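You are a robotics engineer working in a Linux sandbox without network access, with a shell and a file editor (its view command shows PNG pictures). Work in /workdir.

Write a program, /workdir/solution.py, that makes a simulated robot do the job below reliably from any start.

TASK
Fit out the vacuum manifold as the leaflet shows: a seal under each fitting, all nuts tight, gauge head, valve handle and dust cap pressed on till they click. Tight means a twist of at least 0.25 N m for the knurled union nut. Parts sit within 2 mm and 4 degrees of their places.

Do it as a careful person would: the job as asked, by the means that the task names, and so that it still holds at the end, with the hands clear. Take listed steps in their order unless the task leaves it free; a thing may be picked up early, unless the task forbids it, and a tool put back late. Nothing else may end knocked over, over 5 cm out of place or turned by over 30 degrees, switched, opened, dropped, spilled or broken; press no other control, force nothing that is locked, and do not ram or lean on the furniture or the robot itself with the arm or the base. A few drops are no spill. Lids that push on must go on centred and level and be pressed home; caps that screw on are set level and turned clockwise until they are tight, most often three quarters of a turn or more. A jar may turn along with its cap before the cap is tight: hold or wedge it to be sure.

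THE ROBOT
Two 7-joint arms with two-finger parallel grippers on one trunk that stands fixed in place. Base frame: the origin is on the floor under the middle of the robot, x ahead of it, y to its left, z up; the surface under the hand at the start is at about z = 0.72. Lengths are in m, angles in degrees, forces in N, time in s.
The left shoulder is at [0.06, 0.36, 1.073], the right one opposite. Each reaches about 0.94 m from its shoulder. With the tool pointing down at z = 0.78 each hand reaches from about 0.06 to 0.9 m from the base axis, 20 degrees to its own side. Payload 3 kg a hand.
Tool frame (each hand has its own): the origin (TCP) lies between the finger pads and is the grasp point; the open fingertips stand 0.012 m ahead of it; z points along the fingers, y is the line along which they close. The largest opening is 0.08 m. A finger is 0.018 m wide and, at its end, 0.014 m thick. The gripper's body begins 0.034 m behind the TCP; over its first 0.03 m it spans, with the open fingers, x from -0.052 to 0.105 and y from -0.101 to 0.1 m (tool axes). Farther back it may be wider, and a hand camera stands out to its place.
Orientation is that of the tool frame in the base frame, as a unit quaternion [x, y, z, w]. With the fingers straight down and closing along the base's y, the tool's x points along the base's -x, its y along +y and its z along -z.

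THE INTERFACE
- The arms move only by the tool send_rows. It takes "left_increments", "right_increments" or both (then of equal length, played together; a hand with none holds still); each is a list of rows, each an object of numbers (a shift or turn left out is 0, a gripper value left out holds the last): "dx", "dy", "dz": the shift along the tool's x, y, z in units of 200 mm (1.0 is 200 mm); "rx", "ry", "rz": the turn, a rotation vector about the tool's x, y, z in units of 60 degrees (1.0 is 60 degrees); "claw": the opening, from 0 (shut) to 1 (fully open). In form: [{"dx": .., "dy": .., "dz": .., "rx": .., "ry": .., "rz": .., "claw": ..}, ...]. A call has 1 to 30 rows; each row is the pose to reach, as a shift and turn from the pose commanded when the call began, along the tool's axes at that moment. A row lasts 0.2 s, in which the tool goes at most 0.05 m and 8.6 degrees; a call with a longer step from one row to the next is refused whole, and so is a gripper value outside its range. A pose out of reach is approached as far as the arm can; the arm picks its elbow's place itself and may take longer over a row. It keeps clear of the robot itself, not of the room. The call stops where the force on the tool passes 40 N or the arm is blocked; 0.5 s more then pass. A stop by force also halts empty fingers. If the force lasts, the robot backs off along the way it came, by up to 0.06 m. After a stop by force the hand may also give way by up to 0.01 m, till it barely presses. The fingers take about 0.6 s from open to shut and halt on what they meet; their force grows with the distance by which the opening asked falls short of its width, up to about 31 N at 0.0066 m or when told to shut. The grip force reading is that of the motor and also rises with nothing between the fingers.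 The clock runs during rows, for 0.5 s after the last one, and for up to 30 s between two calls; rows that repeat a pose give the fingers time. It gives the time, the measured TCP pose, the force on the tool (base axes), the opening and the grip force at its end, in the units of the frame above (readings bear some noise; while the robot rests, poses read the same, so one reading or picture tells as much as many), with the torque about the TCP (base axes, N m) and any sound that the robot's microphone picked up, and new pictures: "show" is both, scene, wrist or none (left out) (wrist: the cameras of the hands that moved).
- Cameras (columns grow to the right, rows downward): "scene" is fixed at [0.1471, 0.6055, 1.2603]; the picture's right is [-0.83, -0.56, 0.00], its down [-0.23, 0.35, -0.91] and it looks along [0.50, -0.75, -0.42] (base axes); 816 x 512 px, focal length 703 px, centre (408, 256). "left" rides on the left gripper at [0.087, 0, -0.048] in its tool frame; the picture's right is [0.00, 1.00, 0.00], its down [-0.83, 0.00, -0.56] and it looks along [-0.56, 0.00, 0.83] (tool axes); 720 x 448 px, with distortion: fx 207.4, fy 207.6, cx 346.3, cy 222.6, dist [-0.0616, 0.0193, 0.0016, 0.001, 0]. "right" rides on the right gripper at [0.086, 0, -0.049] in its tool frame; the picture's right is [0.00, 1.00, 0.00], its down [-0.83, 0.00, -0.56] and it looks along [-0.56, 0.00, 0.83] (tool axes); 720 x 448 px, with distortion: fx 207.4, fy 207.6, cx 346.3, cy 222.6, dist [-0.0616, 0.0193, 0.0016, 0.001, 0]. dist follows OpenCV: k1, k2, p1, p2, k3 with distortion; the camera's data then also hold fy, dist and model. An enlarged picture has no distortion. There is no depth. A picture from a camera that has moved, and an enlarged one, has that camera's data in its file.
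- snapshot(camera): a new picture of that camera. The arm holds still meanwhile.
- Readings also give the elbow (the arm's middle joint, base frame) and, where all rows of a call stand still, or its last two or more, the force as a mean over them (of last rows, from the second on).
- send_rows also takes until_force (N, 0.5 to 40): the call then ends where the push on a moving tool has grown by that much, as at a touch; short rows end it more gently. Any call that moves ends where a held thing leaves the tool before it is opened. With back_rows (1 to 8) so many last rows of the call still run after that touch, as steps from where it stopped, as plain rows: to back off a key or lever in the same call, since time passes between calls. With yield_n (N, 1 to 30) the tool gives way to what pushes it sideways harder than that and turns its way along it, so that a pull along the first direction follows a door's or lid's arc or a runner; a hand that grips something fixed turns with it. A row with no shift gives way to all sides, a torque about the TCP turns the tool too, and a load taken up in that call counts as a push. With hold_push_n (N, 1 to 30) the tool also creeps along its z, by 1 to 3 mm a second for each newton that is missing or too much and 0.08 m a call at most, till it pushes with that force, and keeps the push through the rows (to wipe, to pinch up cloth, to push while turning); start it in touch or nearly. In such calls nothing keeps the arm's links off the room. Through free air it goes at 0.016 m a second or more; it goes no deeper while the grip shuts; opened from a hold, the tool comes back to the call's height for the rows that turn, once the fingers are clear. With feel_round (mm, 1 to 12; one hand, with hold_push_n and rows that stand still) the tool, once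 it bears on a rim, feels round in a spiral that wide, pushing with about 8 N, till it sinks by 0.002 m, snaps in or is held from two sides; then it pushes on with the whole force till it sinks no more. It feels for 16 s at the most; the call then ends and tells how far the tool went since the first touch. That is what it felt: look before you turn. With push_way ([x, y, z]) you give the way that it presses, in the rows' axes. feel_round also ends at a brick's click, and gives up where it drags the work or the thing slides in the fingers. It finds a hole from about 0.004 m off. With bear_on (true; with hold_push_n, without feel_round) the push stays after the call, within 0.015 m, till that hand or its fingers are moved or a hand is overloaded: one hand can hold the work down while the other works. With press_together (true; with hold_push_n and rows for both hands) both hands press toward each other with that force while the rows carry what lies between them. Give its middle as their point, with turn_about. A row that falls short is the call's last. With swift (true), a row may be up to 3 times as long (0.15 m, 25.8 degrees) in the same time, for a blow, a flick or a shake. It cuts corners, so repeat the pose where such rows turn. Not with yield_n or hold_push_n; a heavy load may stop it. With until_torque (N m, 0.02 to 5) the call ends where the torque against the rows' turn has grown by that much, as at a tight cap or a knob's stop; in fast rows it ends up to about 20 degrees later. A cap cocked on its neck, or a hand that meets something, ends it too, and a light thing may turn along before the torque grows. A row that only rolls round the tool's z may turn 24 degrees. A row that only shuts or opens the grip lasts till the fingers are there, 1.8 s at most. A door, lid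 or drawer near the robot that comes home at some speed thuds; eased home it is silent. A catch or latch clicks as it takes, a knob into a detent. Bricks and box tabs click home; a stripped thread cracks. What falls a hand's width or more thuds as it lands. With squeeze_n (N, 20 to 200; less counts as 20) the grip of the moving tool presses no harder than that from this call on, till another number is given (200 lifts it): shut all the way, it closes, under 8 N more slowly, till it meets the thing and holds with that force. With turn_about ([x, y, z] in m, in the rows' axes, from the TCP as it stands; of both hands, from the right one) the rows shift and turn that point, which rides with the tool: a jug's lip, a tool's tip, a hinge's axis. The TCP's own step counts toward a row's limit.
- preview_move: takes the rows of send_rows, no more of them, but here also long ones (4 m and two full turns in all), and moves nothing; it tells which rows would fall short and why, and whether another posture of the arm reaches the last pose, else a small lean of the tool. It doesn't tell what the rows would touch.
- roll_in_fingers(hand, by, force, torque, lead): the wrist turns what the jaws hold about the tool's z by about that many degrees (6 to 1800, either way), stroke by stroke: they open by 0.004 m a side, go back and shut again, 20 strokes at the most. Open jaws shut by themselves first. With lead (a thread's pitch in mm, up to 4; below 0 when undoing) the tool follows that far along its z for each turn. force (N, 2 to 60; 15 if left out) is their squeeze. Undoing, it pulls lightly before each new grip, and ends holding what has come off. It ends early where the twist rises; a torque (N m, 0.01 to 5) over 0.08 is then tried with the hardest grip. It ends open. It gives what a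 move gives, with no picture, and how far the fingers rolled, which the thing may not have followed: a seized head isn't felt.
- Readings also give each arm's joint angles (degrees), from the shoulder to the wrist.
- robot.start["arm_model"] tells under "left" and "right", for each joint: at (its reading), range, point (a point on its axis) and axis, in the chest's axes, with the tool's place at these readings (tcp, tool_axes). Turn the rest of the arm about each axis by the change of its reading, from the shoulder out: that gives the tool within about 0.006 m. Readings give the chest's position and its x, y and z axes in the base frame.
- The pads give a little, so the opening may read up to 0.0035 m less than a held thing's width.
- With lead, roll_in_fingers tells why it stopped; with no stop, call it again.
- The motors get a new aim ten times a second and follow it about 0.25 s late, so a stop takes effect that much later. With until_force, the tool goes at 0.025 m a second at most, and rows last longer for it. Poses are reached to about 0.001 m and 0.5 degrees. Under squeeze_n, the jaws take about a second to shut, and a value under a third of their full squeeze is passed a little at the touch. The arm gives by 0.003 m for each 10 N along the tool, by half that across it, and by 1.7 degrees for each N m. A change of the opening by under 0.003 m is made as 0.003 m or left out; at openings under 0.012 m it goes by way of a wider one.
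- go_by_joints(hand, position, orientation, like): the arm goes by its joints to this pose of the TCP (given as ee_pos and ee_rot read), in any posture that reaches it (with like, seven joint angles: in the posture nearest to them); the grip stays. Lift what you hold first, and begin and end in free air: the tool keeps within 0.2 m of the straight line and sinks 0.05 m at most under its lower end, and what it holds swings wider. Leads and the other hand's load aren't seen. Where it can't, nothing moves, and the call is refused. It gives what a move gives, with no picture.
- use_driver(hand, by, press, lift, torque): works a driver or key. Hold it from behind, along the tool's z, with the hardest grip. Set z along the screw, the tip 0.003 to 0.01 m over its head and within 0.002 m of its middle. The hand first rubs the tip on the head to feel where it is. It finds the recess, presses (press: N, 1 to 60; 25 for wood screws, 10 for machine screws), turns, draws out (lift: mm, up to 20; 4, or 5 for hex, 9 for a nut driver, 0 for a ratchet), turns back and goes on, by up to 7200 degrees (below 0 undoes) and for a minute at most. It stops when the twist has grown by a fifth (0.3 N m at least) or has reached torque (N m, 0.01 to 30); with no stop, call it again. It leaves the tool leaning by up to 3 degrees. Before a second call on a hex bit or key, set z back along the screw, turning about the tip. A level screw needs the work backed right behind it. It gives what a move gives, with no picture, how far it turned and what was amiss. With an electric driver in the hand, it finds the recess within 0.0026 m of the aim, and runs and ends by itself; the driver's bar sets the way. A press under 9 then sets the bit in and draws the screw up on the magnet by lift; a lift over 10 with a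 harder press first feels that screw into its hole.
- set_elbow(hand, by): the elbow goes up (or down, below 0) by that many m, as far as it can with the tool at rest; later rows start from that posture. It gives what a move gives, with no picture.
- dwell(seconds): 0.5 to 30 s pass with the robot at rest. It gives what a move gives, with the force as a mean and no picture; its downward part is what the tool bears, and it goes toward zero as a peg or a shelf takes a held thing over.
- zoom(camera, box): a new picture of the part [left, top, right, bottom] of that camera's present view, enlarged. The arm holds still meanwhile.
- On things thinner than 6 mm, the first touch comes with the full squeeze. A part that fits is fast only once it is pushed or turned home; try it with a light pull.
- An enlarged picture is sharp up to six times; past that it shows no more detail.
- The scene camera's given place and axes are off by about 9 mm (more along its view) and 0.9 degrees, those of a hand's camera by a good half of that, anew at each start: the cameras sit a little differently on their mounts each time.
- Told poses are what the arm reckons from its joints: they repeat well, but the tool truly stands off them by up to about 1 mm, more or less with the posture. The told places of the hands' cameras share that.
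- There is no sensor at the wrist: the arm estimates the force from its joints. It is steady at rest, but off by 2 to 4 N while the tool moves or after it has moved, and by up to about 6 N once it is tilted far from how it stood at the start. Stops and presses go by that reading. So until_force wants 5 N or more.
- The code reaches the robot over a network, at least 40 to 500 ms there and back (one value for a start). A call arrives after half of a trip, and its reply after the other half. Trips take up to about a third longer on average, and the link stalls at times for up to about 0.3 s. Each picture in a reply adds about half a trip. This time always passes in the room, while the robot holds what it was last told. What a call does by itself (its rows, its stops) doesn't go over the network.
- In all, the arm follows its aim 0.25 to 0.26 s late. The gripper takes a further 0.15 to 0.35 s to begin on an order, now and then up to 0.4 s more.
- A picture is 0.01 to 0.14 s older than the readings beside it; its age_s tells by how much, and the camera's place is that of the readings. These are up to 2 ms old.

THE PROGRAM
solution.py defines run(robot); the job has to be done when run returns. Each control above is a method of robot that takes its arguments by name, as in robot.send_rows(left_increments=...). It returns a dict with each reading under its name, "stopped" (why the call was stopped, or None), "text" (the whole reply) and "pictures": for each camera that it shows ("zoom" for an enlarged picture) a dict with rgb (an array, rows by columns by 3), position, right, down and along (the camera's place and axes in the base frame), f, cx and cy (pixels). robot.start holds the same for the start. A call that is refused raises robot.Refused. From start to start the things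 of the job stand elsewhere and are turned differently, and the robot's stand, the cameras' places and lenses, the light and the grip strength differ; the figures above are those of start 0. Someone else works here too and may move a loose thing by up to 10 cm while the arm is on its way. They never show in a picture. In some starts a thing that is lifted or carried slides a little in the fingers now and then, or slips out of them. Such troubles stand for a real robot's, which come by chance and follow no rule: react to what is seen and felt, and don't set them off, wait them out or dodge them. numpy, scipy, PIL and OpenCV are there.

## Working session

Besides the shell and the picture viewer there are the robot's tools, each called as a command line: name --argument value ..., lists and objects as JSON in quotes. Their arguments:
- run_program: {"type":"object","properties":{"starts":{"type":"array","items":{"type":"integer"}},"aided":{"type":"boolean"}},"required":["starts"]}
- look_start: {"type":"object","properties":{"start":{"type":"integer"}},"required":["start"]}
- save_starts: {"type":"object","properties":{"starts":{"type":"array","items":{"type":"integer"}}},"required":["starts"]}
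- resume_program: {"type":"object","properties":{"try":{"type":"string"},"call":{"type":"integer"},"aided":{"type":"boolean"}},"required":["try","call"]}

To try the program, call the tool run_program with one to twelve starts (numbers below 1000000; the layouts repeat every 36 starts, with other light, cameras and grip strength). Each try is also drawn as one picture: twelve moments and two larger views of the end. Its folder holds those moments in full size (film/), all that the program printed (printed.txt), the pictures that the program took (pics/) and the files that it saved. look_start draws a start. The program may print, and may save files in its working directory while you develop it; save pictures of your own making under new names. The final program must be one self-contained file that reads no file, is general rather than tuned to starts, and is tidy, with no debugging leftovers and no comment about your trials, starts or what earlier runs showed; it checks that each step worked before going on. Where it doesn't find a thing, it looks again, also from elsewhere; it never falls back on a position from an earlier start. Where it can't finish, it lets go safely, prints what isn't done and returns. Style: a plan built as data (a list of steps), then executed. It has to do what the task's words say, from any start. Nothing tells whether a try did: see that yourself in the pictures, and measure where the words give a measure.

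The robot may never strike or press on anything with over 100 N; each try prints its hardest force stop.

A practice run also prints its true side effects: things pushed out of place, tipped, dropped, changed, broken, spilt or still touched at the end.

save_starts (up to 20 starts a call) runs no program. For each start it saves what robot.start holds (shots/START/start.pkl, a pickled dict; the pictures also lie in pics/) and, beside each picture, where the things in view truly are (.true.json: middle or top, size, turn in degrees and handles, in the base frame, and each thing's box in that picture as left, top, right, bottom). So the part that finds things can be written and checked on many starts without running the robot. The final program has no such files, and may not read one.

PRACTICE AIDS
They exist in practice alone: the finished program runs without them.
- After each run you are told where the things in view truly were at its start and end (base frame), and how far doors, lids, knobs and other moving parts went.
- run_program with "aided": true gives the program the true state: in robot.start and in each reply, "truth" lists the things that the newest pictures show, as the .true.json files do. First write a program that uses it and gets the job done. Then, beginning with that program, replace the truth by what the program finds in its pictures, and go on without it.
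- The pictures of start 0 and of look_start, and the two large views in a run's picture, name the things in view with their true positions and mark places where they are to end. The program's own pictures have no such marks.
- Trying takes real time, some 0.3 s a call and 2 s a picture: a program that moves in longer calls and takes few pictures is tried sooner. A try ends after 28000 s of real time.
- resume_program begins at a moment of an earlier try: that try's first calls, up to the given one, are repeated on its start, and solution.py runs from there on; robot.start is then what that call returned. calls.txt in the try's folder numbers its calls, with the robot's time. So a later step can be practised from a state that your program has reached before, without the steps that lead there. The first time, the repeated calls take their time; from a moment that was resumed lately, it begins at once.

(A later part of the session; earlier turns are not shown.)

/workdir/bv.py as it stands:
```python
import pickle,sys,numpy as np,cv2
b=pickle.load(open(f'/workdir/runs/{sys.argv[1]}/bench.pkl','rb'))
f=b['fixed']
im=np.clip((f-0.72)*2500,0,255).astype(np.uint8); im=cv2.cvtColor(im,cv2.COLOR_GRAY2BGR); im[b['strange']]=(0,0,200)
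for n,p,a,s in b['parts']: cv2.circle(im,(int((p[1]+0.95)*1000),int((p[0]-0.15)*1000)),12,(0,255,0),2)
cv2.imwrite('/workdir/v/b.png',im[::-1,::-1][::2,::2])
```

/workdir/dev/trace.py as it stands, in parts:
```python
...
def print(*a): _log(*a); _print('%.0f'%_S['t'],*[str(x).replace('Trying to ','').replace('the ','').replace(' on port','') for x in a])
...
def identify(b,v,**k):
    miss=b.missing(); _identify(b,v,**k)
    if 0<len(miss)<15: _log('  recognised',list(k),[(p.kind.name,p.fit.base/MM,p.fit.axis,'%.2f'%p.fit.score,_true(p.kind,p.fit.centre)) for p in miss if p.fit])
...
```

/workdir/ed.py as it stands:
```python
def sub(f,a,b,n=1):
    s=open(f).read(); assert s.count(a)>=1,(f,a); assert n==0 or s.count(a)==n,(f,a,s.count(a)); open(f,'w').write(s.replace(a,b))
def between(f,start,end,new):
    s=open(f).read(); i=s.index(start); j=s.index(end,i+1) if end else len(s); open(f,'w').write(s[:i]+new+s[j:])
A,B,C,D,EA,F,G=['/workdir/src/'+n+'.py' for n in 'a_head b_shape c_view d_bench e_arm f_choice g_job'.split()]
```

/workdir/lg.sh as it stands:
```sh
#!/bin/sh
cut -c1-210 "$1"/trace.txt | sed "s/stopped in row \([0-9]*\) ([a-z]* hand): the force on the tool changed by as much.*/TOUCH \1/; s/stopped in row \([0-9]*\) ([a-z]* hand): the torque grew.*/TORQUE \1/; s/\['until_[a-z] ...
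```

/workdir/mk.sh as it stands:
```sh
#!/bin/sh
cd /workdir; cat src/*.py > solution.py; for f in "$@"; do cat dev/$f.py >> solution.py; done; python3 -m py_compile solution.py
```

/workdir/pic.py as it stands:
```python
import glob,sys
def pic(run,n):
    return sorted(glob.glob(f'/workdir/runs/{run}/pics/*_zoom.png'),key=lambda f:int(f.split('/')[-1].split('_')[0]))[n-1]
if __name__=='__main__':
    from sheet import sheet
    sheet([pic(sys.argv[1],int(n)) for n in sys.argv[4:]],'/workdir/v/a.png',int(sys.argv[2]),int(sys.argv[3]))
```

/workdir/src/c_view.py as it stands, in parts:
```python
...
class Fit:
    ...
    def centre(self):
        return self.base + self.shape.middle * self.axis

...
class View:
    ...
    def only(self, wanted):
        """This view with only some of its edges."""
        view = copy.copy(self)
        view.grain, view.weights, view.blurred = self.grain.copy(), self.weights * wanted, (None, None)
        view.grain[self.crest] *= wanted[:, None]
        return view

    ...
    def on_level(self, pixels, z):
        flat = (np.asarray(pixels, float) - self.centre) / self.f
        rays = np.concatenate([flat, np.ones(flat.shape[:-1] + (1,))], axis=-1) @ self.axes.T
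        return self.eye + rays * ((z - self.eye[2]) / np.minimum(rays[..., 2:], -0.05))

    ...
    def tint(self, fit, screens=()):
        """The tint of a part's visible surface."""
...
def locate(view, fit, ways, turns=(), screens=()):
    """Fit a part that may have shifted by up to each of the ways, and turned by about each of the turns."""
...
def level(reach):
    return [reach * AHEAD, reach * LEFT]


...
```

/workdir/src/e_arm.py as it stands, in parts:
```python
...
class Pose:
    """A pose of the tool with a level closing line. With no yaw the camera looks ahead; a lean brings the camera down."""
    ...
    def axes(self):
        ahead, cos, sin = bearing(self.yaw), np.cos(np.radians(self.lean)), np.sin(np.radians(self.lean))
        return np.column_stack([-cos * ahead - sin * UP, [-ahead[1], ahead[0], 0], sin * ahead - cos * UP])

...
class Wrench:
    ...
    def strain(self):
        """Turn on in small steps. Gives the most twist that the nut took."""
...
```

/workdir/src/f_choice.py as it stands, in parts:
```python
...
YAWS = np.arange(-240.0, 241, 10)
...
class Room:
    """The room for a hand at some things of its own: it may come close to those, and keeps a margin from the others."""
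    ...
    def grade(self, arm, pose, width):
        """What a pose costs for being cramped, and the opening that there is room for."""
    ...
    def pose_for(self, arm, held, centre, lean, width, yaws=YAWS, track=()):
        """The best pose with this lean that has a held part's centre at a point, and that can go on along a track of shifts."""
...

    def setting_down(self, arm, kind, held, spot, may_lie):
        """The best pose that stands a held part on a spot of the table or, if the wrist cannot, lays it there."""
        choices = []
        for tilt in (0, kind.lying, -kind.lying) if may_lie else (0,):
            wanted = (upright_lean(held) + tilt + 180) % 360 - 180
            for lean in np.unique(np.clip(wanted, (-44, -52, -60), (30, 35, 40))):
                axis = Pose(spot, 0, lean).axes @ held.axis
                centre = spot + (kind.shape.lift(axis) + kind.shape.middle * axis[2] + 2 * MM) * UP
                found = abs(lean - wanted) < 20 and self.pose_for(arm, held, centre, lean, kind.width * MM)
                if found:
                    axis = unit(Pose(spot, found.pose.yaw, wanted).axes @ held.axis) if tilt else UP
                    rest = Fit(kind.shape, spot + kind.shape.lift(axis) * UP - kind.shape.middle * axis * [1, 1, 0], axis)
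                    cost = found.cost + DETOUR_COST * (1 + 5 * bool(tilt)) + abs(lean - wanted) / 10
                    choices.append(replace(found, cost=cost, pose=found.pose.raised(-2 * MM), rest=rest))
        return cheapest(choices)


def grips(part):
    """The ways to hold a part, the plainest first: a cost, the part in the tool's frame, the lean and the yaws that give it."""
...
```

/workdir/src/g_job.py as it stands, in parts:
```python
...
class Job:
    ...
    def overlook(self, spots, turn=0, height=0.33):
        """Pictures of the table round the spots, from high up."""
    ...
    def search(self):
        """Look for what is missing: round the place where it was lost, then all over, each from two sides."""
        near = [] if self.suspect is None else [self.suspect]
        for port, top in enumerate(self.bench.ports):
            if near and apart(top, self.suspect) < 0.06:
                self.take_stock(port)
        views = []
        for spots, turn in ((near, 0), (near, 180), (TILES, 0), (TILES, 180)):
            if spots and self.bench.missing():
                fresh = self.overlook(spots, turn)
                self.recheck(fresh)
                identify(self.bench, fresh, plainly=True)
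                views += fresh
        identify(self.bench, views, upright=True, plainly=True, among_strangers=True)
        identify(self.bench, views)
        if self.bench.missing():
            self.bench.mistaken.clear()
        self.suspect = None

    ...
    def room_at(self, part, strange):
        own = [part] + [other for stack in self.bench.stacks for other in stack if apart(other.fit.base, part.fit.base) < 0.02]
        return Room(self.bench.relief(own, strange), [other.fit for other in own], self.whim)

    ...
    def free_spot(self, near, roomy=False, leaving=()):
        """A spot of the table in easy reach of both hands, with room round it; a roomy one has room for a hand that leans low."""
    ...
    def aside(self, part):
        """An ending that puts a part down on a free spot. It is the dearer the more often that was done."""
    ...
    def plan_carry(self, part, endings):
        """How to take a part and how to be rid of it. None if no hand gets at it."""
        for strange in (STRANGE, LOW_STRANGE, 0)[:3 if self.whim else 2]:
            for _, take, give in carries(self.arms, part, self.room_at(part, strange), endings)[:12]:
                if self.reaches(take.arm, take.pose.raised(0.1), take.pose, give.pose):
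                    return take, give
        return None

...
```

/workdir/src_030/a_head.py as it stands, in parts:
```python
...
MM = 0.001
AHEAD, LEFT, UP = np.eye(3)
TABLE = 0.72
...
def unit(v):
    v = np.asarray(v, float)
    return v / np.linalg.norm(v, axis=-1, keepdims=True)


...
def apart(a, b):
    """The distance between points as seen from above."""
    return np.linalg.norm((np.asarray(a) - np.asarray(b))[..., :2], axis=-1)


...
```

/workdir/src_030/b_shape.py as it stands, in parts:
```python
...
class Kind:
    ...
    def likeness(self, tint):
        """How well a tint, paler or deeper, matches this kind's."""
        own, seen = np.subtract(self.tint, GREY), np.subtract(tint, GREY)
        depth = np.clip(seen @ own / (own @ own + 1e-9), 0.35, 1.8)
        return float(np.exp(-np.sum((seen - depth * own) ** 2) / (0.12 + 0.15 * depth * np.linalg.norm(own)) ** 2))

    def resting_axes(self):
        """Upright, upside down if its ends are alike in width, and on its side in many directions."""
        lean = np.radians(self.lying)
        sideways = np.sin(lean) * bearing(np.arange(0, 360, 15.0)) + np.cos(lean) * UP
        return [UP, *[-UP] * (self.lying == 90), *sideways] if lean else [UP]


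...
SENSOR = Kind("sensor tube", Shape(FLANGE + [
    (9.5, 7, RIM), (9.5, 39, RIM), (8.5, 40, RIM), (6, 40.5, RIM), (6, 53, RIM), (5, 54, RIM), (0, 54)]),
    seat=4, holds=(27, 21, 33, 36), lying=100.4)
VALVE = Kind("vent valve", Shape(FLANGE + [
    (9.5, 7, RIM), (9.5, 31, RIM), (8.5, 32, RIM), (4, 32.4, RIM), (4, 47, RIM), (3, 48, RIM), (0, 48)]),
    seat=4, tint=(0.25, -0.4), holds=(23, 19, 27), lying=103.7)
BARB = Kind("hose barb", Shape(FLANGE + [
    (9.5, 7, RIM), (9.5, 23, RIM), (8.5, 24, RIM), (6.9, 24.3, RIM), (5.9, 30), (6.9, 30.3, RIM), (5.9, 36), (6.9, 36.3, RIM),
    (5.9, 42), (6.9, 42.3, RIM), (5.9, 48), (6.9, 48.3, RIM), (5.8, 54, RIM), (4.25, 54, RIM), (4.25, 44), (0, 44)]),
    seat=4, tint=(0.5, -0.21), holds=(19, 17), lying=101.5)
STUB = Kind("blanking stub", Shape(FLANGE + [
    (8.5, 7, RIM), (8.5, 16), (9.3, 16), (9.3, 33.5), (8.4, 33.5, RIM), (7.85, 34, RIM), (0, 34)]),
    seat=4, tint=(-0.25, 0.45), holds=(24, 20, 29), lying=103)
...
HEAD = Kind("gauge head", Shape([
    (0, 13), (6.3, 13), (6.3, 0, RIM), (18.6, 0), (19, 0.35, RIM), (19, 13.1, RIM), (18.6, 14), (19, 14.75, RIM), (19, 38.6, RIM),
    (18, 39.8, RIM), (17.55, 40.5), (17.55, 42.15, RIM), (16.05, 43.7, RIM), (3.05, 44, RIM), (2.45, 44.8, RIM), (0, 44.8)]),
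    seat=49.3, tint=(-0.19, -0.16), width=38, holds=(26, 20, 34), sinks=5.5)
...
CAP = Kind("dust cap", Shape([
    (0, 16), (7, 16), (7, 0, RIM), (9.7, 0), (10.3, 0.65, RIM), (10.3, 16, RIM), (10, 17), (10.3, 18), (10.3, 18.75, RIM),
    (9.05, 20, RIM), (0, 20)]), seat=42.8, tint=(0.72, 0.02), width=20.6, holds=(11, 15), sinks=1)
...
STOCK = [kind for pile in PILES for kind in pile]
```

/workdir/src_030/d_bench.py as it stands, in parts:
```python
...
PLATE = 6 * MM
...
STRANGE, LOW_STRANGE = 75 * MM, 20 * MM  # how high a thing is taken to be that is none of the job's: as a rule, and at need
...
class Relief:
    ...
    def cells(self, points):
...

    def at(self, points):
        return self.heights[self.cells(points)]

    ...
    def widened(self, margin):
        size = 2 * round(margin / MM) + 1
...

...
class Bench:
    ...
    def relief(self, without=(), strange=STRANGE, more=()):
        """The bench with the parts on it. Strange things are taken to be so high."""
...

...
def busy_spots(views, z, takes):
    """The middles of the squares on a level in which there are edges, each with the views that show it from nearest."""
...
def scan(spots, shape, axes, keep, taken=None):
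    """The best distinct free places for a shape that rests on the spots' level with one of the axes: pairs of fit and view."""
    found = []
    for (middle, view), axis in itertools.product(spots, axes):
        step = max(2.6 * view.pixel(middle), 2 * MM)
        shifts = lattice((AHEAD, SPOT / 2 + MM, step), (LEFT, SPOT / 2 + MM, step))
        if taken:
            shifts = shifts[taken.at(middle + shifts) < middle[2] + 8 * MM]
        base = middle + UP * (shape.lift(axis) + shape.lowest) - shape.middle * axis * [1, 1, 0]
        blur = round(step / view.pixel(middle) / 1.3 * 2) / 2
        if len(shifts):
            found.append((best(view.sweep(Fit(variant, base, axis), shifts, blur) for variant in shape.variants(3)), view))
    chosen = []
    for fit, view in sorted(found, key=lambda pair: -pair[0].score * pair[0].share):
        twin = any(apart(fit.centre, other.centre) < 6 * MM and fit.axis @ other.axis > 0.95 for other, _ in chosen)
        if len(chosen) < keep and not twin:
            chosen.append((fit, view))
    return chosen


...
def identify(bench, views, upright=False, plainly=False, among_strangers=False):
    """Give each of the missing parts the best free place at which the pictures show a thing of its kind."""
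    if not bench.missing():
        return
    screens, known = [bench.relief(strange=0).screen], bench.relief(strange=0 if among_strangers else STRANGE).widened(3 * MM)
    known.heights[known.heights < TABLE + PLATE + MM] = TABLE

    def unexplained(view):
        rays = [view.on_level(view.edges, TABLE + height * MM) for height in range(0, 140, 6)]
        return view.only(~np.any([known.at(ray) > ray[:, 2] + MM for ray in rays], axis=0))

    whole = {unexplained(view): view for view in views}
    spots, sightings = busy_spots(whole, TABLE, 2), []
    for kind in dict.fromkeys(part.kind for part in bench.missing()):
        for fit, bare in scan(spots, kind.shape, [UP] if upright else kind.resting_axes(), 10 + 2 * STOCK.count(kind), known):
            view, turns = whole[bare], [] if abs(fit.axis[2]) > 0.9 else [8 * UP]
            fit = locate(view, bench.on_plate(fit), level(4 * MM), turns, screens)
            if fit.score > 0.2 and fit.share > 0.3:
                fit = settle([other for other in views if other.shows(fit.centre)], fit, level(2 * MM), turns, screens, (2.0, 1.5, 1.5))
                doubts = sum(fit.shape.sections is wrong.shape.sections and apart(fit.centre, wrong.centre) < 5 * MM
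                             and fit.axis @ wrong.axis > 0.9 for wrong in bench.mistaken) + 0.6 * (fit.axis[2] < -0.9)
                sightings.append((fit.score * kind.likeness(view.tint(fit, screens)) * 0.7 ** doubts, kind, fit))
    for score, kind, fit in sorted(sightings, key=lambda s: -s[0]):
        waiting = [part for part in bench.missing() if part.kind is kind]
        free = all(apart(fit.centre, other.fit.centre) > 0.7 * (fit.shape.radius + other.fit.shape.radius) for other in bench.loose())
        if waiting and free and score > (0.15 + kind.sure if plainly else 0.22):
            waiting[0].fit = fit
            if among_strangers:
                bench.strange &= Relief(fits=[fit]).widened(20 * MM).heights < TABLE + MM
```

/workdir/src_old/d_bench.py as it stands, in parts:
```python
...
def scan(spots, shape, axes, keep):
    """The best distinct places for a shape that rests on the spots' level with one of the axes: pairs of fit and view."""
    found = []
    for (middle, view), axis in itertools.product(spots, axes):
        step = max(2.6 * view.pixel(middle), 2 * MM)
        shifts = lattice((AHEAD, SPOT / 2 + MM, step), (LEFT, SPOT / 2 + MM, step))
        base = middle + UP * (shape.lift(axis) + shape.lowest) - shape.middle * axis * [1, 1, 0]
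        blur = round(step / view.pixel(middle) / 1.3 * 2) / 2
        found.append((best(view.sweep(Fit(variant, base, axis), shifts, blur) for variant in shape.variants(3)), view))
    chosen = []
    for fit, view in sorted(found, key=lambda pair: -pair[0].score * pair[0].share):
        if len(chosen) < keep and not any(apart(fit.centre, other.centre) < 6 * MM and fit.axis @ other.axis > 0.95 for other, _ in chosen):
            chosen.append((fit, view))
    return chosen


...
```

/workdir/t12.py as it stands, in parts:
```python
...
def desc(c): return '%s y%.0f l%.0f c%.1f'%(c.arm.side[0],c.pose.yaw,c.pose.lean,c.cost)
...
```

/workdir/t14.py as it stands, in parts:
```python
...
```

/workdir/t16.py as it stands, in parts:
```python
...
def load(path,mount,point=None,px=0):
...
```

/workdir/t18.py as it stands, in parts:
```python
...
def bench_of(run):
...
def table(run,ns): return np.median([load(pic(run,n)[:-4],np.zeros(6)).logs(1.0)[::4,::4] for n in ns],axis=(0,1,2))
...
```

```bash
cd /workdir && F='set_elbow\|joints\|wound\|recheck\|preview'; ./lg.sh runs/033_start83 | grep -v "$F" | awk '$1>551' | grep -v "recognised \['[a-z_', ]*\] *$" | cut -c1-180 | head -64; echo;  ./lg.sh runs/033_start87 | grep -v "$F" | awk '$1>850' | cut -c1-180 | grep -v "recognised \['[a-z_', ]*\] *$" | head -30
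```

```text
 551.2 stands blanking stub [0]
 551.2 STEP drop dust cap call 223
 560.9 carry dust cap [367.7 -26.9 720. ] ax [0. 0. 1.] l y-160 l0 c0.3 > l y0 l0 c0.0 held [0. 0. 4.] call 227
 566.8 send l n25 z 766.5 yaw -160 e [1.9 -0.4 2.5] f [-1. -0.7 -0.6] tz -0.05 w 30.4 
 566.8 inspect #65 ['0.75', '0.45', '0.76'] (([366.6, -27. , 719.1]), 0) err [-1.4 1. -0.9] tilt 0
 572.6 send l n1 z 733.4 yaw -160 e [-0.1 -0.3 0.3] f [-0.9 -1.5 -0.2] tz -0.11 w 19.6 
 584.8 send l n1 z 825.0 yaw 64 e [0.7 0.5 0. ] f [-0.4 -1.6 -1.6] tz -0.15 w 70.0 
 586.4 STEP stand dust cap call 239
 592.8 send l n28 z 1046.7 yaw 0 e [1. 1.5 -3.3] f [-0.5 -1.5 -0.3] tz 0.05 w 70.0 
 706.0 recognised []
 706.0 searched; missing ['dust cap'] pic 85
 706.0 Trying to stand dust cap: not found dust cap.
 706.0 STEP stand dust cap call 287
 822.2 recognised []
 822.2 searched; missing ['dust cap'] pic 103
 822.2 Trying to stand dust cap: not found dust cap.
 822.2 STEP stand dust cap call 330
 822.2 GIVE UP dust cap
 822.2 STEP drop gauge head call 330
 851.2 carry gauge head [664.2 -590.8 720. ] ax [0. 0. 1.] r y0 l0 c0.0 > r y0 l0 c0.0 held [0. 0. 6.6] call 335
 854.5 inspect #105 ['0.65', '0.26', '0.70'] (([666.4, -590.7, 720.1]), 0) err [0.4 1.3 0.5] tilt 0
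 860.1 send r n1 z 749.8 yaw 0 e [-0.1 -0.2 0.7] f [-0.2 1. 0.5] tz 0.11 w 36.8 
 867.8 send r n1 z 826.1 yaw -54 e [0.2 0. 1.1] f [-0.6 -0.5 0.3] tz 0.13 w 70.0 
 869.5 STEP stand gauge head call 345
 872.7 recognised ['plainly'] [('dust cap', ([503.4, -230.2, 730.3]), ([-0.9, 0.4, 0. ]), '0.51', 'err [0.1 1.7 0.3] tilt 90'), ('blanking stub', ([555.5, -264.1, 720. ]), ([0., 0.
 886.0 recognised ['plainly'] [('gauge head', ([607.8, -301. , 745. ]), ([1. , 0.2, 0. ]), '0.49', 'err [0.7 0.6 0. ] tilt 89')]
 886.0 searched; missing pic 107
 897.6 carry gauge head [607.8 -301. 745. ] ax [1. 0.2 0. ] r y12 l10 c0.8 > ASIDE r y120 l10 c9.6 held [-8.4 0. 9.4] call 354
 901.8 inspect #110 ['0.40', '0.22', '0.48'] (([608.5, -300.5, 744.1]), 90) err [1.4 1.2 -0.9] tilt 89
 906.2 send r n1 z 751.9 yaw 12 e [0.2 -0.3 -0. ] f [-1.6 -0.7 0.6] tz 0.10 w 36.8 
 917.0 send r n16 z 745.8 yaw 120 e [-0.4 0.2 5. ] f [-0.2 -1.1 0.4] tz 0.01 w 36.8 TOUCH 15
 918.4 send r n1 z 745.8 yaw 120 e [0.2 -0.1 0. ] f [-0.9 -1. 0. ] tz 0.13 w 48.0 
 919.4 STEP stand gauge head call 364
 926.4 recognised ['plainly'] [('hose barb', ([449.7, 91.1, 720. ]), ([0., 0., 1.]), '0.50', 'err [0.7 0.1 0. ] tilt 0')]
 926.4 searched; missing pic 111
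 944.3 carry gauge head [406.2 -39.4 739. ] ax [-0.5 0.9 0. ] l y-60 l0 c0.5 > ASIDE l y-40 l0 c12.1 held [2.4 0. 3. ] call 373
 950.1 inspect #113 ['0.75', '0.44', '0.76'] (([405.5, -39.3, 737.8]), 90) err [-0.5 0.2 -1.2] tilt 90
 955.9 send l n1 z 740.8 yaw -60 e [-0.4 0.1 -0. ] f [0.2 -1.9 0. ] tz 0.04 w 36.8 
 964.4 send l n16 z 740.8 yaw -40 e [0.2 0.4 4.8] f [-1. -1.1 -0.8] tz -0.05 w 36.8 TOUCH 15
 965.8 send l n1 z 740.7 yaw -40 e [-0.1 0.1 -0.1] f [-0.8 -1.3 -0.6] tz -0.03 w 48.0 
 966.8 STEP stand gauge head call 384
 994.0 carry gauge head [412.2 -34.4 739. ] ax [-0.8 0.6 0. ] l y-40 l0 c0.1 > ASIDE l y-40 l0 c15.1 held [-3.6 -0. 3. ] call 392
 999.5 inspect #116 ['0.73', '0.38', '0.73'] (([412.6, -34.2, 737.7]), 90) err [-1.3 0.5 -1.3] tilt 90
1005.9 send l n1 z 740.9 yaw -40 e [-0.2 -0.3 0.2] f [-0.3 -1.2 0.1] tz -0.09 w 36.8 
1014.6 send l n16 z 740.8 yaw -40 e [-0.2 -1.1 4.8] f [-1.1 -1.3 -1.1] tz -0.02 w 36.8 TOUCH 16
1015.9 send l n1 z 740.9 yaw -40 e [0. 0. 0.1] f [-0.8 -1.6 -1.6] tz -0.02 w 47.6 
1017.0 STEP stand gauge head call 404
1043.1 carry gauge head [412.2 -34.4 739. ] ax [-0.8 0.6 0. ] l y-40 l0 c0.1 > ASIDE l y-40 l0 c18.1 held [-3.6 -0. 3. ] call 412
1048.6 inspect #119 ['0.73', '0.40', '0.73'] (([412.1, -34.9, 737.9]), 90) err [-0.9 0.7 -1.1] tilt 90
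1055.0 send l n1 z 741.0 yaw -40 e [-0.5 0.1 0.1] f [-0.7 0. -1.5] tz -0.15 w 36.8 
1063.4 send l n16 z 741.0 yaw -40 e [-0.4 -0.2 5. ] f [-1.3 0.2 0.1] tz -0.11 w 36.8 TOUCH 15
1064.6 send l n1 z 741.0 yaw -40 e [0. 0. 0.] f [-1.4 0. 0.2] tz -0.10 w 47.6 
1065.7 STEP stand gauge head call 424
1092.1 carry gauge head [412.2 -34.4 739. ] ax [-0.8 0.6 0. ] l y-40 l0 c0.1 > ASIDE l y-40 l0 c21.1 held [-3.6 -0. 3. ] call 432
1097.6 inspect #122 ['0.72', '0.39', '0.72'] (([412.3, -34.6, 737.9]), 90) err [-0.7 1. -1.1] tilt 90
1102.4 send l n1 z 740.9 yaw -40 e [-0.2 -0.1 0. ] f [-0.2 -1.6 1. ] tz 0.11 w 36.8 
1111.0 send l n16 z 740.9 yaw -40 e [0.3 -0.2 4.9] f [-0.3 -0.4 0.3] tz -0.05 w 36.8 TOUCH 16
1112.3 send l n1 z 740.8 yaw -40 e [0. 0. -0.1] f [-0.3 -1. -0.4] tz -0.06 w 47.6 
1113.3 STEP stand gauge head call 442
1120.2 send l n24 z 1046.5 yaw 0 e [2. 2.1 -3.5] f [0.2 -2.1 0.1] tz 0.05 w 47.6 
1139.2 carry gauge head [412.2 -34.4 739. ] ax [-0.8 0.6 0. ] l y-40 l0 c0.1 > ASIDE l y-40 l0 c24.2 held [-3.6 -0. 3. ] call 450
1144.7 inspect #125 ['0.72', '0.40', '0.73'] (([412.9, -34.2, 737.9]), 90) err [-1.1 0.4 -1.1] tilt 90
1149.5 send l n1 z 741.3 yaw -40 e [-0.6 0.1 0.4] f [-2.6 -2.1 0. ] tz -0.04 w 36.8 
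1159.1 send l n16 z 741.4 yaw -40 e [1. -0.5 5.4] f [0.1 -0.6 2.5] tz 0.12 w 36.8 TOUCH 16

 855.3 recognised ['plainly'] [('gauge head', ([524.4, -253.9, 739. ]), ([-1. , 0.3, 0. ]), '0.78', 'err [-1.2 -4.1 0. ] tilt 90')]
 855.3 searched; missing pic 97
 868.9 carry gauge head [524.4 -253.9 739. ] ax [-1. 0.3 0. ] r y-15 l36 c1.9 > ASIDE r y0 l-54 c6.7 held [4.9 0. 1.6] call 380
 892.3 inspect #100 ['0.62', '0.41', '0.66'] (([526.2, -250.7, 737.8]), 90) err [0.5 -0.9 -1.2] tilt 90
 896.5 send r n10 z 748.2 yaw -15 e [0.2 -0.3 6.2] f [-0.3 0.6 0.6] tz -0.11 w 48.0 
 896.5 Trying to stand gauge head: something is in the way of the gauge head.
 896.5 STEP stand gauge head call 388
 910.2 carry gauge head [526.2 -250.7 737.8] ax [-1. 0.3 0. ] r y-15 l36 c1.9 > ASIDE r y0 l-54 c6.7 held [4.9 -0. 4.6] call 396
 934.8 inspect #103 ['0.60', '0.40', '0.65'] (([526. , -250.7, 737.5]), 90) err [0.4 -0.9 -1.5] tilt 90
 937.7 send r n10 z 755.5 yaw -15 e [0.4 0.2 11.3] f [-0.1 1.2 -1.2] tz -0.14 w 48.0 
 937.7 Trying to stand gauge head: something is in the way of the gauge head.
 937.7 STEP stand gauge head call 403
 951.4 carry gauge head [526. -250.7 737.5] ax [-1. 0.3 0. ] r y-15 l36 c2.0 > ASIDE r y0 l-54 c6.7 held [4.9 0. 4.6] call 411
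 976.2 inspect #106 ['0.60', '0.42', '0.65'] (([526. , -251. , 737.5]), 90) err [0.4 -1.2 -1.5] tilt 90
 978.9 send r n9 z 753.5 yaw -15 e [-0. -0.4 9.3] f [-0.3 1.3 0.2] tz -0.16 w 48.0 
 978.9 Trying to stand gauge head: something is in the way of the gauge head.
 978.9 STEP stand gauge head call 418
 992.6 carry gauge head [526. -251. 737.5] ax [-1. 0.3 0. ] r y-15 l36 c2.0 > ASIDE r y-20 l-54 c6.8 held [4.9 -0. 7.6] call 426
1004.3 inspect #109 ['0.55', '0.39', '0.66'] (([526.9, -251.5, 738.4]), 91) err [1.3 -1.7 -0.8] tilt 90
1009.7 send r n1 z 747.3 yaw -15 e [-0.1 -0.1 0. ] f [-0.5 0.6 2.2] tz -0.07 w 36.6 
1021.7 send r n16 z 741.1 yaw -20 e [0.2 0.1 4.2] f [-1. 3.4 3.8] tz 0.21 w 36.6 TOUCH 16
1023.0 send r n1 z 741.1 yaw -20 e [0. 0. 0.] f [-1.3 3.1 3.3] tz 0.21 w 47.7 
1024.0 STEP stand gauge head call 438
1030.5 stands gauge head [0]
1036.9 The manifold is fitted out.
1036.9 END cpu 233
```

```bash
cd /workdir && awk '$1>868 && $1<1010' runs/033_start87/trace.txt | grep 'joints\|wound\|elbow\|preview' | cut -c1-170; python3 pic.py 033_start83 3 500 66 67 70 106 107 116
```

```text
 880.4    wound r [-79, -64, 121, 140, 129, 19, -47] [ 505.8 -248.9  790.9] y-15 l36
 885.5    wound r [-68, -54, 42, 156, 34, 72, -52] [ 360. -480. 1050.] y0 l0
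 887.6    go_by_joints r [-68, -54, 42, 156, 34, 72, -52] > [-22, -40, 0, 159, 0, 62, -22] 
 892.3    wound r [-108, -42, 134, 155, 2, -30, 54] [ 505.8 -248.9  790.9] y-15 l36
 904.5    go_by_joints r [-3, -43, -18, 158, -13, 63, -10] > [-22, -40, 0, 159, 0, 62, -22] 
 922.8    wound r [-80, -62, 122, 139, 131, 17, -50] [ 505.8 -245.3  789.7] y-15 l36
 927.9    wound r [-66, -52, 40, 157, 33, 71, -50] [ 360. -480. 1050.] y0 l0
 930.0    go_by_joints r [-66, -52, 40, 157, 33, 71, -50] > [-22, -40, 0, 159, 0, 62, -22] 
 934.8    wound r [-109, -41, 135, 155, 2, -29, 53] [ 505.8 -245.3  789.7] y-15 l36
 945.7    go_by_joints r [-4, -42, -17, 158, -13, 63, -10] > [-22, -40, 0, 159, 0, 62, -22] 
 964.3    wound r [-79, -63, 122, 140, 131, 18, -49] [ 505.7 -245.3  789.4] y-15 l36
 969.4    wound r [-66, -53, 40, 157, 33, 71, -50] [ 360. -480. 1050.] y0 l0
 971.4    go_by_joints r [-66, -53, 40, 157, 33, 71, -50] > [-22, -40, 0, 159, 0, 62, -22] 
 976.2    wound r [-109, -42, 135, 155, 1, -30, 54] [ 505.7 -245.3  789.4] y-15 l36
 986.9    go_by_joints r [-3, -42, -18, 158, -14, 63, -10] > [-22, -40, 0, 159, 0, 62, -22] 
1004.3    wound r [-62, 55, 68, 148, -130, 60, 119] [ 503.9 -245.1  789.4] y-15 l36
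```

View /workdir/v/a.png

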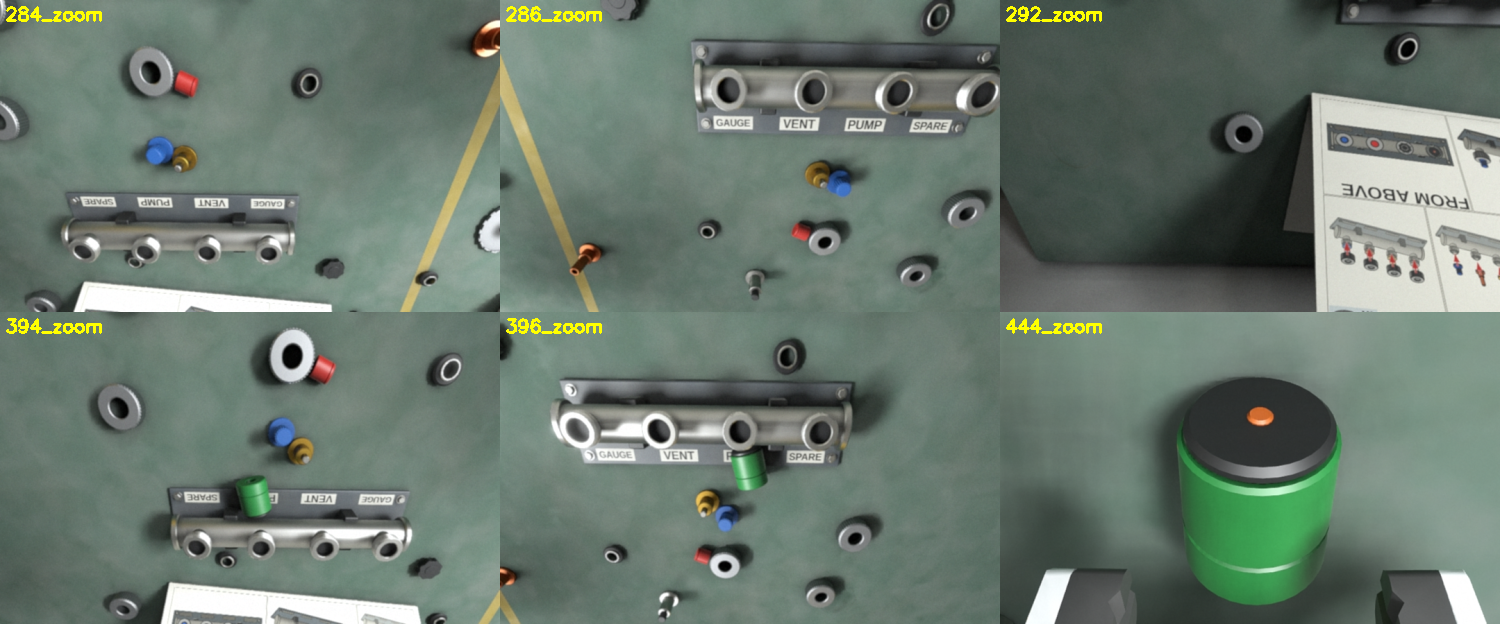

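```bash
cd /workdir && ./mk.sh && cat > t31.py <<'E'
from t18 import *
import t18,solution as S
run='033_start83'; j,ms=bench_of(run); b=j.bench
for k,p in ((SENSOR,(0.404,-0.164)),(VALVE,(0.577,-0.241)),(BARB,(0.449,0.091)),(STUB,(0.556,-0.265))):
    next(q for q in b.parts if q.kind is k).fit=Fit(k.shape,np.array([*p,TABLE]),UP)
cap=next(q for q in b.parts if q.kind is CAP); tb=table(run,range(1,7))
for n in (66,67,106,107):
    v=load(pic(run,n)[:-4],ms[0]); v.camera.table=tb; cap.fit=None
    identify(b,[v],plainly=True); print(n,cap.fit and (cap.fit.centre,cap.fit.axis,cap.fit.score))
    ax=unit([-0.9,0.4,0]); t=Fit(CAP.shape,np.array([0.494,-0.228,0.7303])-0.01*ax,ax)
    known=b.relief().widened(3*MM); known.heights[known.heights < TABLE + PLATE + MM] = TABLE
    rays = [v.on_level(v.edges, TABLE + height * MM) for height in range(0, 140, 6)]
    bare=v.only(~np.any([known.at(ray) > ray[:, 2] + MM for ray in rays], axis=0))
    sp=busy_spots([bare],TABLE,2); c=scan(sp,CAP.shape,CAP.resting_axes(),40,known)
    print('  ',len(sp),[(k,round(f.score*f.share,2),f.axis[:2].round(1)) for k,(f,_) in enumerate(c) if apart(f.centre,t.centre)<0.012][:4],'12th %.2f'%(c[11][0].score*c[11][0].share),[f.centre[:2].round(3) for f,_ in c[:12:3]])
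    f=locate(v,t,level(4*MM),[8*UP],[b.relief(strange=0).screen]); print('   true %.2f sh %.2f'%(f.score,f.share),CAP.likeness(v.tint(f)),v.tint(f),known.at(t.centre),b.strange[known.cells(t.centre)])
E
python3 t31.py; awk '$1>586 && $1<710' runs/033_start83/trace.txt | grep 'recheck\|recog' | cut -c1-250
```

```text
66 None
   51 [(1, 0.49, array([ 1. , -0.3])), (2, 0.47, array([0., 0.])), (5, 0.44, array([-1. ,  0.3])), (9, 0.43, array([-0., -0.]))] 12th 0.42 [array([ 0.804, -0.45 ]), array([ 0.63 , -0.352]), array([ 0.63 , -0.145]), array([ 0.494, -0.224])]
   true 0.35 sh 1.00 0.9982588990124245 (np.float64(0.7340025427977057), np.float64(0.010336195569584206)) 0.72 False
67 None
   45 [(15, 0.45, array([-1. ,  0.3])), (19, 0.42, array([ 1. , -0.3]))] 12th 0.45 [array([ 0.635, -0.212]), array([ 0.706, -0.192]), array([ 0.72 , -0.336]), array([ 0.633, -0.364])]
   true 0.22 sh 1.00 0.9999298926689814 (np.float64(0.7856920331310215), np.float64(0.019327040579837806)) 0.72 False
106 (array([ 0.4941, -0.2263,  0.7303]), array([-0.9228,  0.3853,  0.    ]), 0.5137818088304638)
   50 [] 12th 0.42 [array([ 0.633, -0.322]), array([ 0.633, -0.145]), array([ 0.631, -0.327]), array([ 0.633, -0.223])]
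   true 0.43 sh 0.89 0.9952164653531337 (np.float64(0.7726330831089232), np.float64(0.002416568431520716)) 0.74058795 False
107 None
   40 [(18, 0.45, array([-0.9,  0.5])), (21, 0.44, array([-0., -0.])), (25, 0.43, array([0., 0.])), (35, 0.38, array([ 0.9, -0.5]))] 12th 0.48 [array([ 0.708, -0.237]), array([ 0.722, -0.384]), array([ 0.706, -0.379]), array([ 0.724, -0.288])]
   true 0.21 sh 1.00 0.9986133907552912 (np.float64(0.5821690376138022), np.float64(0.03266601609045949)) 0.72 False
 598.6   recheck #66 ['0.34/1.0', '0.40/1.0', '0.39/0.8'] []
 598.6   recognised ['plainly'] []
 607.2   recheck #67 ['0.36/1.0', '0.36/1.0', '0.32/1.0', '0.30/1.0', '0.38/1.0'] []
 607.2   recognised ['plainly'] []
 647.3   recheck #76 ['0.36/1.0', '0.37/1.0', '0.34/1.0', '0.31/1.0', '0.35/1.0', '0.35/1.0', '0.38/1.0', '0.36/1.0', '0.37/1.0', '0.40/1.0', '0.32/1.0', '0.36/1.0', '0.37/1.0'] []
 647.3   recognised ['plainly'] []
 706.0   recheck #85 ['0.33/1.0', '0.37/1.0', '0.37/1.0', '0.35/0.5', '0.12/1.0', '0.28/1.0', '0.31/1.0', '0.32/1.0', '0.33/1.0', '0.40/1.0', '0.37/1.0', '0.34/1.0', '0.38/1.0', '0.32/1.0'] []
 706.0   recognised ['plainly'] []
 706.0   recognised ['upright', 'plainly', 'among_strangers'] []
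 706.0   recognised [] []
```

```bash
cd /workdir && cat > t32.py <<'E'
from t18 import *
run='033_start83'; j,ms=bench_of(run); b=j.bench
for k,p in ((SENSOR,(0.404,-0.164)),(VALVE,(0.577,-0.241)),(BARB,(0.449,0.091)),(STUB,(0.556,-0.265)),(CAP,(0.494,-0.228))):
    next(q for q in b.parts if q.kind is k).fit=Fit(k.shape,np.array([*p,TABLE]),UP)
part=next(q for q in b.parts if q.kind is HEAD); part.fit=Fit(HEAD.shape,np.array([0.4122,-0.0344,0.739]),unit([-0.77,0.64,0]))
spot=j.free_spot(part.fit.base,True,[part]); print(spot,j.free_spot(part.fit.base,False,[part]))
room=Room(b.relief([part])); tr=j.room_at(part,STRANGE); seen=set()
for cost,held,lean,yaws in grips(part):
    if abs(lean)<28: continue
    for arm in j.arms:
        take=tr.pose_for(arm,held,part.fit.centre,lean,0.038,yaws); give=room.setting_down(arm,HEAD,held,spot,False)
        key=(arm.side,lean,yaws[0].round(),bool(take),bool(give))
        if key not in seen and (take or give): seen.add(key); print(key,take and desc(take),give and desc(give),(held.centre*1e3).round())
E
python3 t32.py; python3 bv.py 033_start83
```

```text
[ 0.395 -0.02   0.72 ] [ 0.41  -0.035  0.72 ]
('right', 28, np.float64(-220.0), True, False) r y140 l28 c1.8 None [3. 0. 1.]
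('left', 28, np.float64(-220.0), True, False) l y-220 l28 c2.1 None [3. 0. 1.]
('right', 28, np.float64(-40.0), False, True) None r y-20 l-60 c4.2 [-3. -0.  5.]
('left', 28, np.float64(-40.0), False, True) None l y-20 l-60 c4.1 [-3. -0.  5.]
('right', -28, np.float64(-40.0), True, False) r y-40 l-28 c1.3 None [-3. -0.  1.]
('left', -28, np.float64(-40.0), True, False) l y-40 l-28 c1.2 None [-3. -0.  1.]
('right', -36, np.float64(-220.0), False, True) None r y110 l40 c4.7 [3. 0. 5.]
('left', -36, np.float64(-220.0), False, True) None l y-140 l40 c4.7 [3. 0. 5.]
('right', 36, np.float64(-40.0), False, True) None r y-20 l-54 c3.8 [-3. -0.  5.]
('left', 36, np.float64(-40.0), False, True) None l y-20 l-54 c3.7 [-3. -0.  5.]
('right', -36, np.float64(-40.0), True, False) r y-40 l-36 c1.7 None [-3. -0.  1.]
('left', -36, np.float64(-40.0), True, False) l y-40 l-36 c1.5 None [-3. -0.  1.]
('right', -44, np.float64(-220.0), False, True) None r y110 l40 c3.9 [3. 0. 6.]
('left', -44, np.float64(-220.0), False, True) None l y-140 l40 c3.9 [3. 0. 6.]
('right', -44, np.float64(-40.0), True, False) r y-40 l-44 c2.0 None [-3. -0.  0.]
('left', -44, np.float64(-40.0), True, False) l y-40 l-44 c1.8 None [-3. -0.  0.]
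('right', -28, np.float64(-220.0), True, False) r y140 l-28 c2.9 None [-8. -0.  5.]
('left', -28, np.float64(-220.0), True, False) l y-220 l-28 c3.2 None [-8. -0.  5.]
```

```bash
cd /workdir && cat > e1.py <<'E'
from ed import *
sub(D,'''        twin = any(apart(fit.centre, other.centre) < 6 * MM and fit.axis @ other.axis > 0.95 for other, _ in chosen)
        if len(chosen) < keep and not twin:
            chosen.append((fit, view))
''','''        if len(chosen) < keep and not any(apart(fit.centre, other.centre) < 6 * MM and fit.axis @ other.axis > 0.95 for other, _ in chosen):
            chosen.append((fit, view))
''')
sub(D,'''        for fit, bare in scan(spots, kind.shape, [UP] if upright else kind.resting_axes(), 10 + 2 * STOCK.count(kind), known):
''','''        found = scan(spots, kind.shape, [UP] if upright else kind.resting_axes(), 80, known)
        found.sort(key=lambda pair: -pair[0].score * pair[0].share * (0.3 + kind.likeness(pair[1].tint(pair[0]))))
        for fit, bare in found[:10 + 2 * STOCK.count(kind)]:
''')
sub(G,'fresh = self.overlook(spots, turn)','fresh = self.overlook(spots, turn, 0.24 if self.whim else 0.33)')
sub(F,'''    def setting_down(''','''    @functools.lru_cache(maxsize=8)
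    def low_yaws(self, arm, spot, lean):
        """The yaws at which a hand with this lean has room low over a spot of the table."""
        poses = [Pose(spot + 25 * MM * UP, yaw, lean) for yaw in YAWS]
        return [pose.yaw for pose in poses if self.strain(arm, pose) < np.inf and self.grade(arm, pose, 0.04)[0] < 1]

    def setting_down(''')
sub(F,'''of the table or, if the wrist cannot, lays it there."""''','''of the table or, if the wrist cannot, lays it ready to be stood up."""''')
sub(F,'''            for lean in np.unique(''','''            yaws = tilt and self.low_yaws(arm, tuple(spot), 36 if Pose(spot, 0, wanted).axes[0] @ held.axis < 0 else -44) or YAWS
            for lean in np.unique(''')
sub(F,'self.pose_for(arm, held, centre, lean, kind.width * MM)\n                if found:','self.pose_for(arm, held, centre, lean, kind.width * MM, yaws)\n                if found:')
E
python3 e1.py; awk 'length > 140 {print FILENAME": "FNR}' src/*.py; ./mk.sh
cat >> t32.py <<'E'
t=time.time(); w=j.plan_carry(part,[j.aside(part)]); print(desc(w[0]),desc(w[1]),w[1].rest.axis,time.time()-t)
part.fit=w[1].rest; w=j.plan_carry(part,[j.aside(part)]); print(desc(w[0]),desc(w[1]),w[1].rest.axis,time.time()-t)
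E
python3 t32.py | tail -2
cat > t31.py <<'E'
from t18 import *
run='033_start83'; j,ms=bench_of(run); b=j.bench
for k,p in ((SENSOR,(0.404,-0.164)),(VALVE,(0.577,-0.241)),(BARB,(0.449,0.091)),(STUB,(0.556,-0.265))):
    next(q for q in b.parts if q.kind is k).fit=Fit(k.shape,np.array([*p,TABLE]),UP)
cap=next(q for q in b.parts if q.kind is CAP); tb=table(run,range(1,7)),table(run,range(7,10)); vs=[]
for n in range(66,86):
    side=int(n in (74,75,76,83,84,85)); v=load(pic(run,n)[:-4],ms[side]); v.camera.table=tb[side]; vs.append(v)
for sel,pl in ((vs[:1],True),(vs[1:2],True),(vs[2:11],True),(vs,False)):
    cap.fit=None; t=time.time(); identify(b,sel,plainly=pl); print(cap.fit and (cap.fit.centre,cap.fit.axis,cap.fit.score),time.time()-t)
E
python3 t31.py; cat t22.py | head -30
```

```text
l y-40 l0 c0.1 l y-140 l0 c9.2 [0.766  0.6428 0.    ] 3.794328212738037
l y-140 l36 c1.7 l y-20 l-54 c3.7 [0. 0. 1.] 13.959876537322998
(array([ 0.4923, -0.2262,  0.7303]), array([0.3981, 0.9173, 0.    ]), 0.580560296740152) 1.8583929538726807
(array([ 0.4924, -0.2263,  0.7303]), array([0.4033, 0.9151, 0.    ]), 0.5258194109237061) 1.3025286197662354
None 6.029313802719116
(array([ 0.4921, -0.2267,  0.7303]), array([ 0.936 , -0.3519,  0.    ]), 0.22633824548254694) 9.024271011352539
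# survey benchmark on recorded pictures
from t18 import *
import os
note=Bench.note_leaflets
def survey_views(run):
    l=[x for x in open(f'runs/{run}/trace.txt') if ' survey [' in x][0]
    ms=[np.array([float(v) for v in s.split('])')[0].split(',')]) for s in l.split('array([')[1:]]
    vs=[load(pic(run,n)[:-4],ms[n>6]) for n in range(1,10)]
    tb=[np.median([v.logs(1.0)[::4,::4] for v in g],axis=(0,1,2)) for g in (vs[:6],vs[6:])]
    for n,v in enumerate(vs): v.camera.table=tb[n>5]
    return vs
if __name__=='__main__':
  for run in sys.argv[1:]:
    vs=survey_views(run); P=pickle.load(open(f'runs/{run}/bench.pkl','rb'))['P']; t=time.time()
    b=Bench(P,vs); got=[]
    for _ in range(2): identify(b,vs,upright=True); got.append(len(b.loose()))
    T=truth(int(run.split('start')[1])%36); bad=[]
    for p in b.loose():
        e=min(apart(c,p.fit.base) for n,c,_ in T if K[n] is p.kind)
        if e>0.006: bad.append((p.kind.name,p.fit.base[:2].round(2),round(p.fit.score,2)))
    print(run,got,'low',[(p.kind.name.split()[-1],round(p.fit.score,2)) for p in b.loose() if p.fit.score<0.45],'BAD',bad,'%.0fs'%(time.time()-t),flush=True)
```

```bash
cd /workdir && ls && cat mk.sh && wc -l src/*.py && ls runs | tail -30
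```

```text
__pycache__
bv.py
cal0.pkl
dev
e1.py
ed.py
grid.py
lg.sh
mk.sh
mounts.pkl
pic.py
pics
runs
sheet.py
shots
solution.py
src
src_018
src_019
src_026
src_030
src_old
st.py
start0
t1.py
t10.py
t11.py
t12.py
t13.py
t14.py
t15.py
t16.py
t17.py
t18.py
t19.py
t2.py
t20.py
t21.py
t22.py
t23.py
t24.py
t25.py
t26.py
t27.py
t28.py
t29.py
t3.py
t30.py
t31.py
t32.py
t4.py
t5.py
t6.py
t7.py
t8.py
t9.py
tab.py
truth.py
v
vis.py
#!/bin/sh
cd /workdir; cat src/*.py > solution.py; for f in "$@"; do cat dev/$f.py >> solution.py; done; python3 -m py_compile solution.py
   75 src/a_head.py
  166 src/b_shape.py
  225 src/c_view.py
  306 src/d_bench.py
  300 src/e_arm.py
  184 src/f_choice.py
  563 src/g_job.py
 1819 total
030_start52
030_start88
031_start29
031_start42
031_start43
031_start46
031_start57
031_start68
031_start69
031_start71
031_start72
031_start73
031_start74
031_start75
032_start76
032_start77
032_start78
032_start79
032_start81
032_start82
032_start83
032_start84
032_start85
032_start86
032_start87
032_start89
033_start76
033_start83
033_start86
033_start87
```

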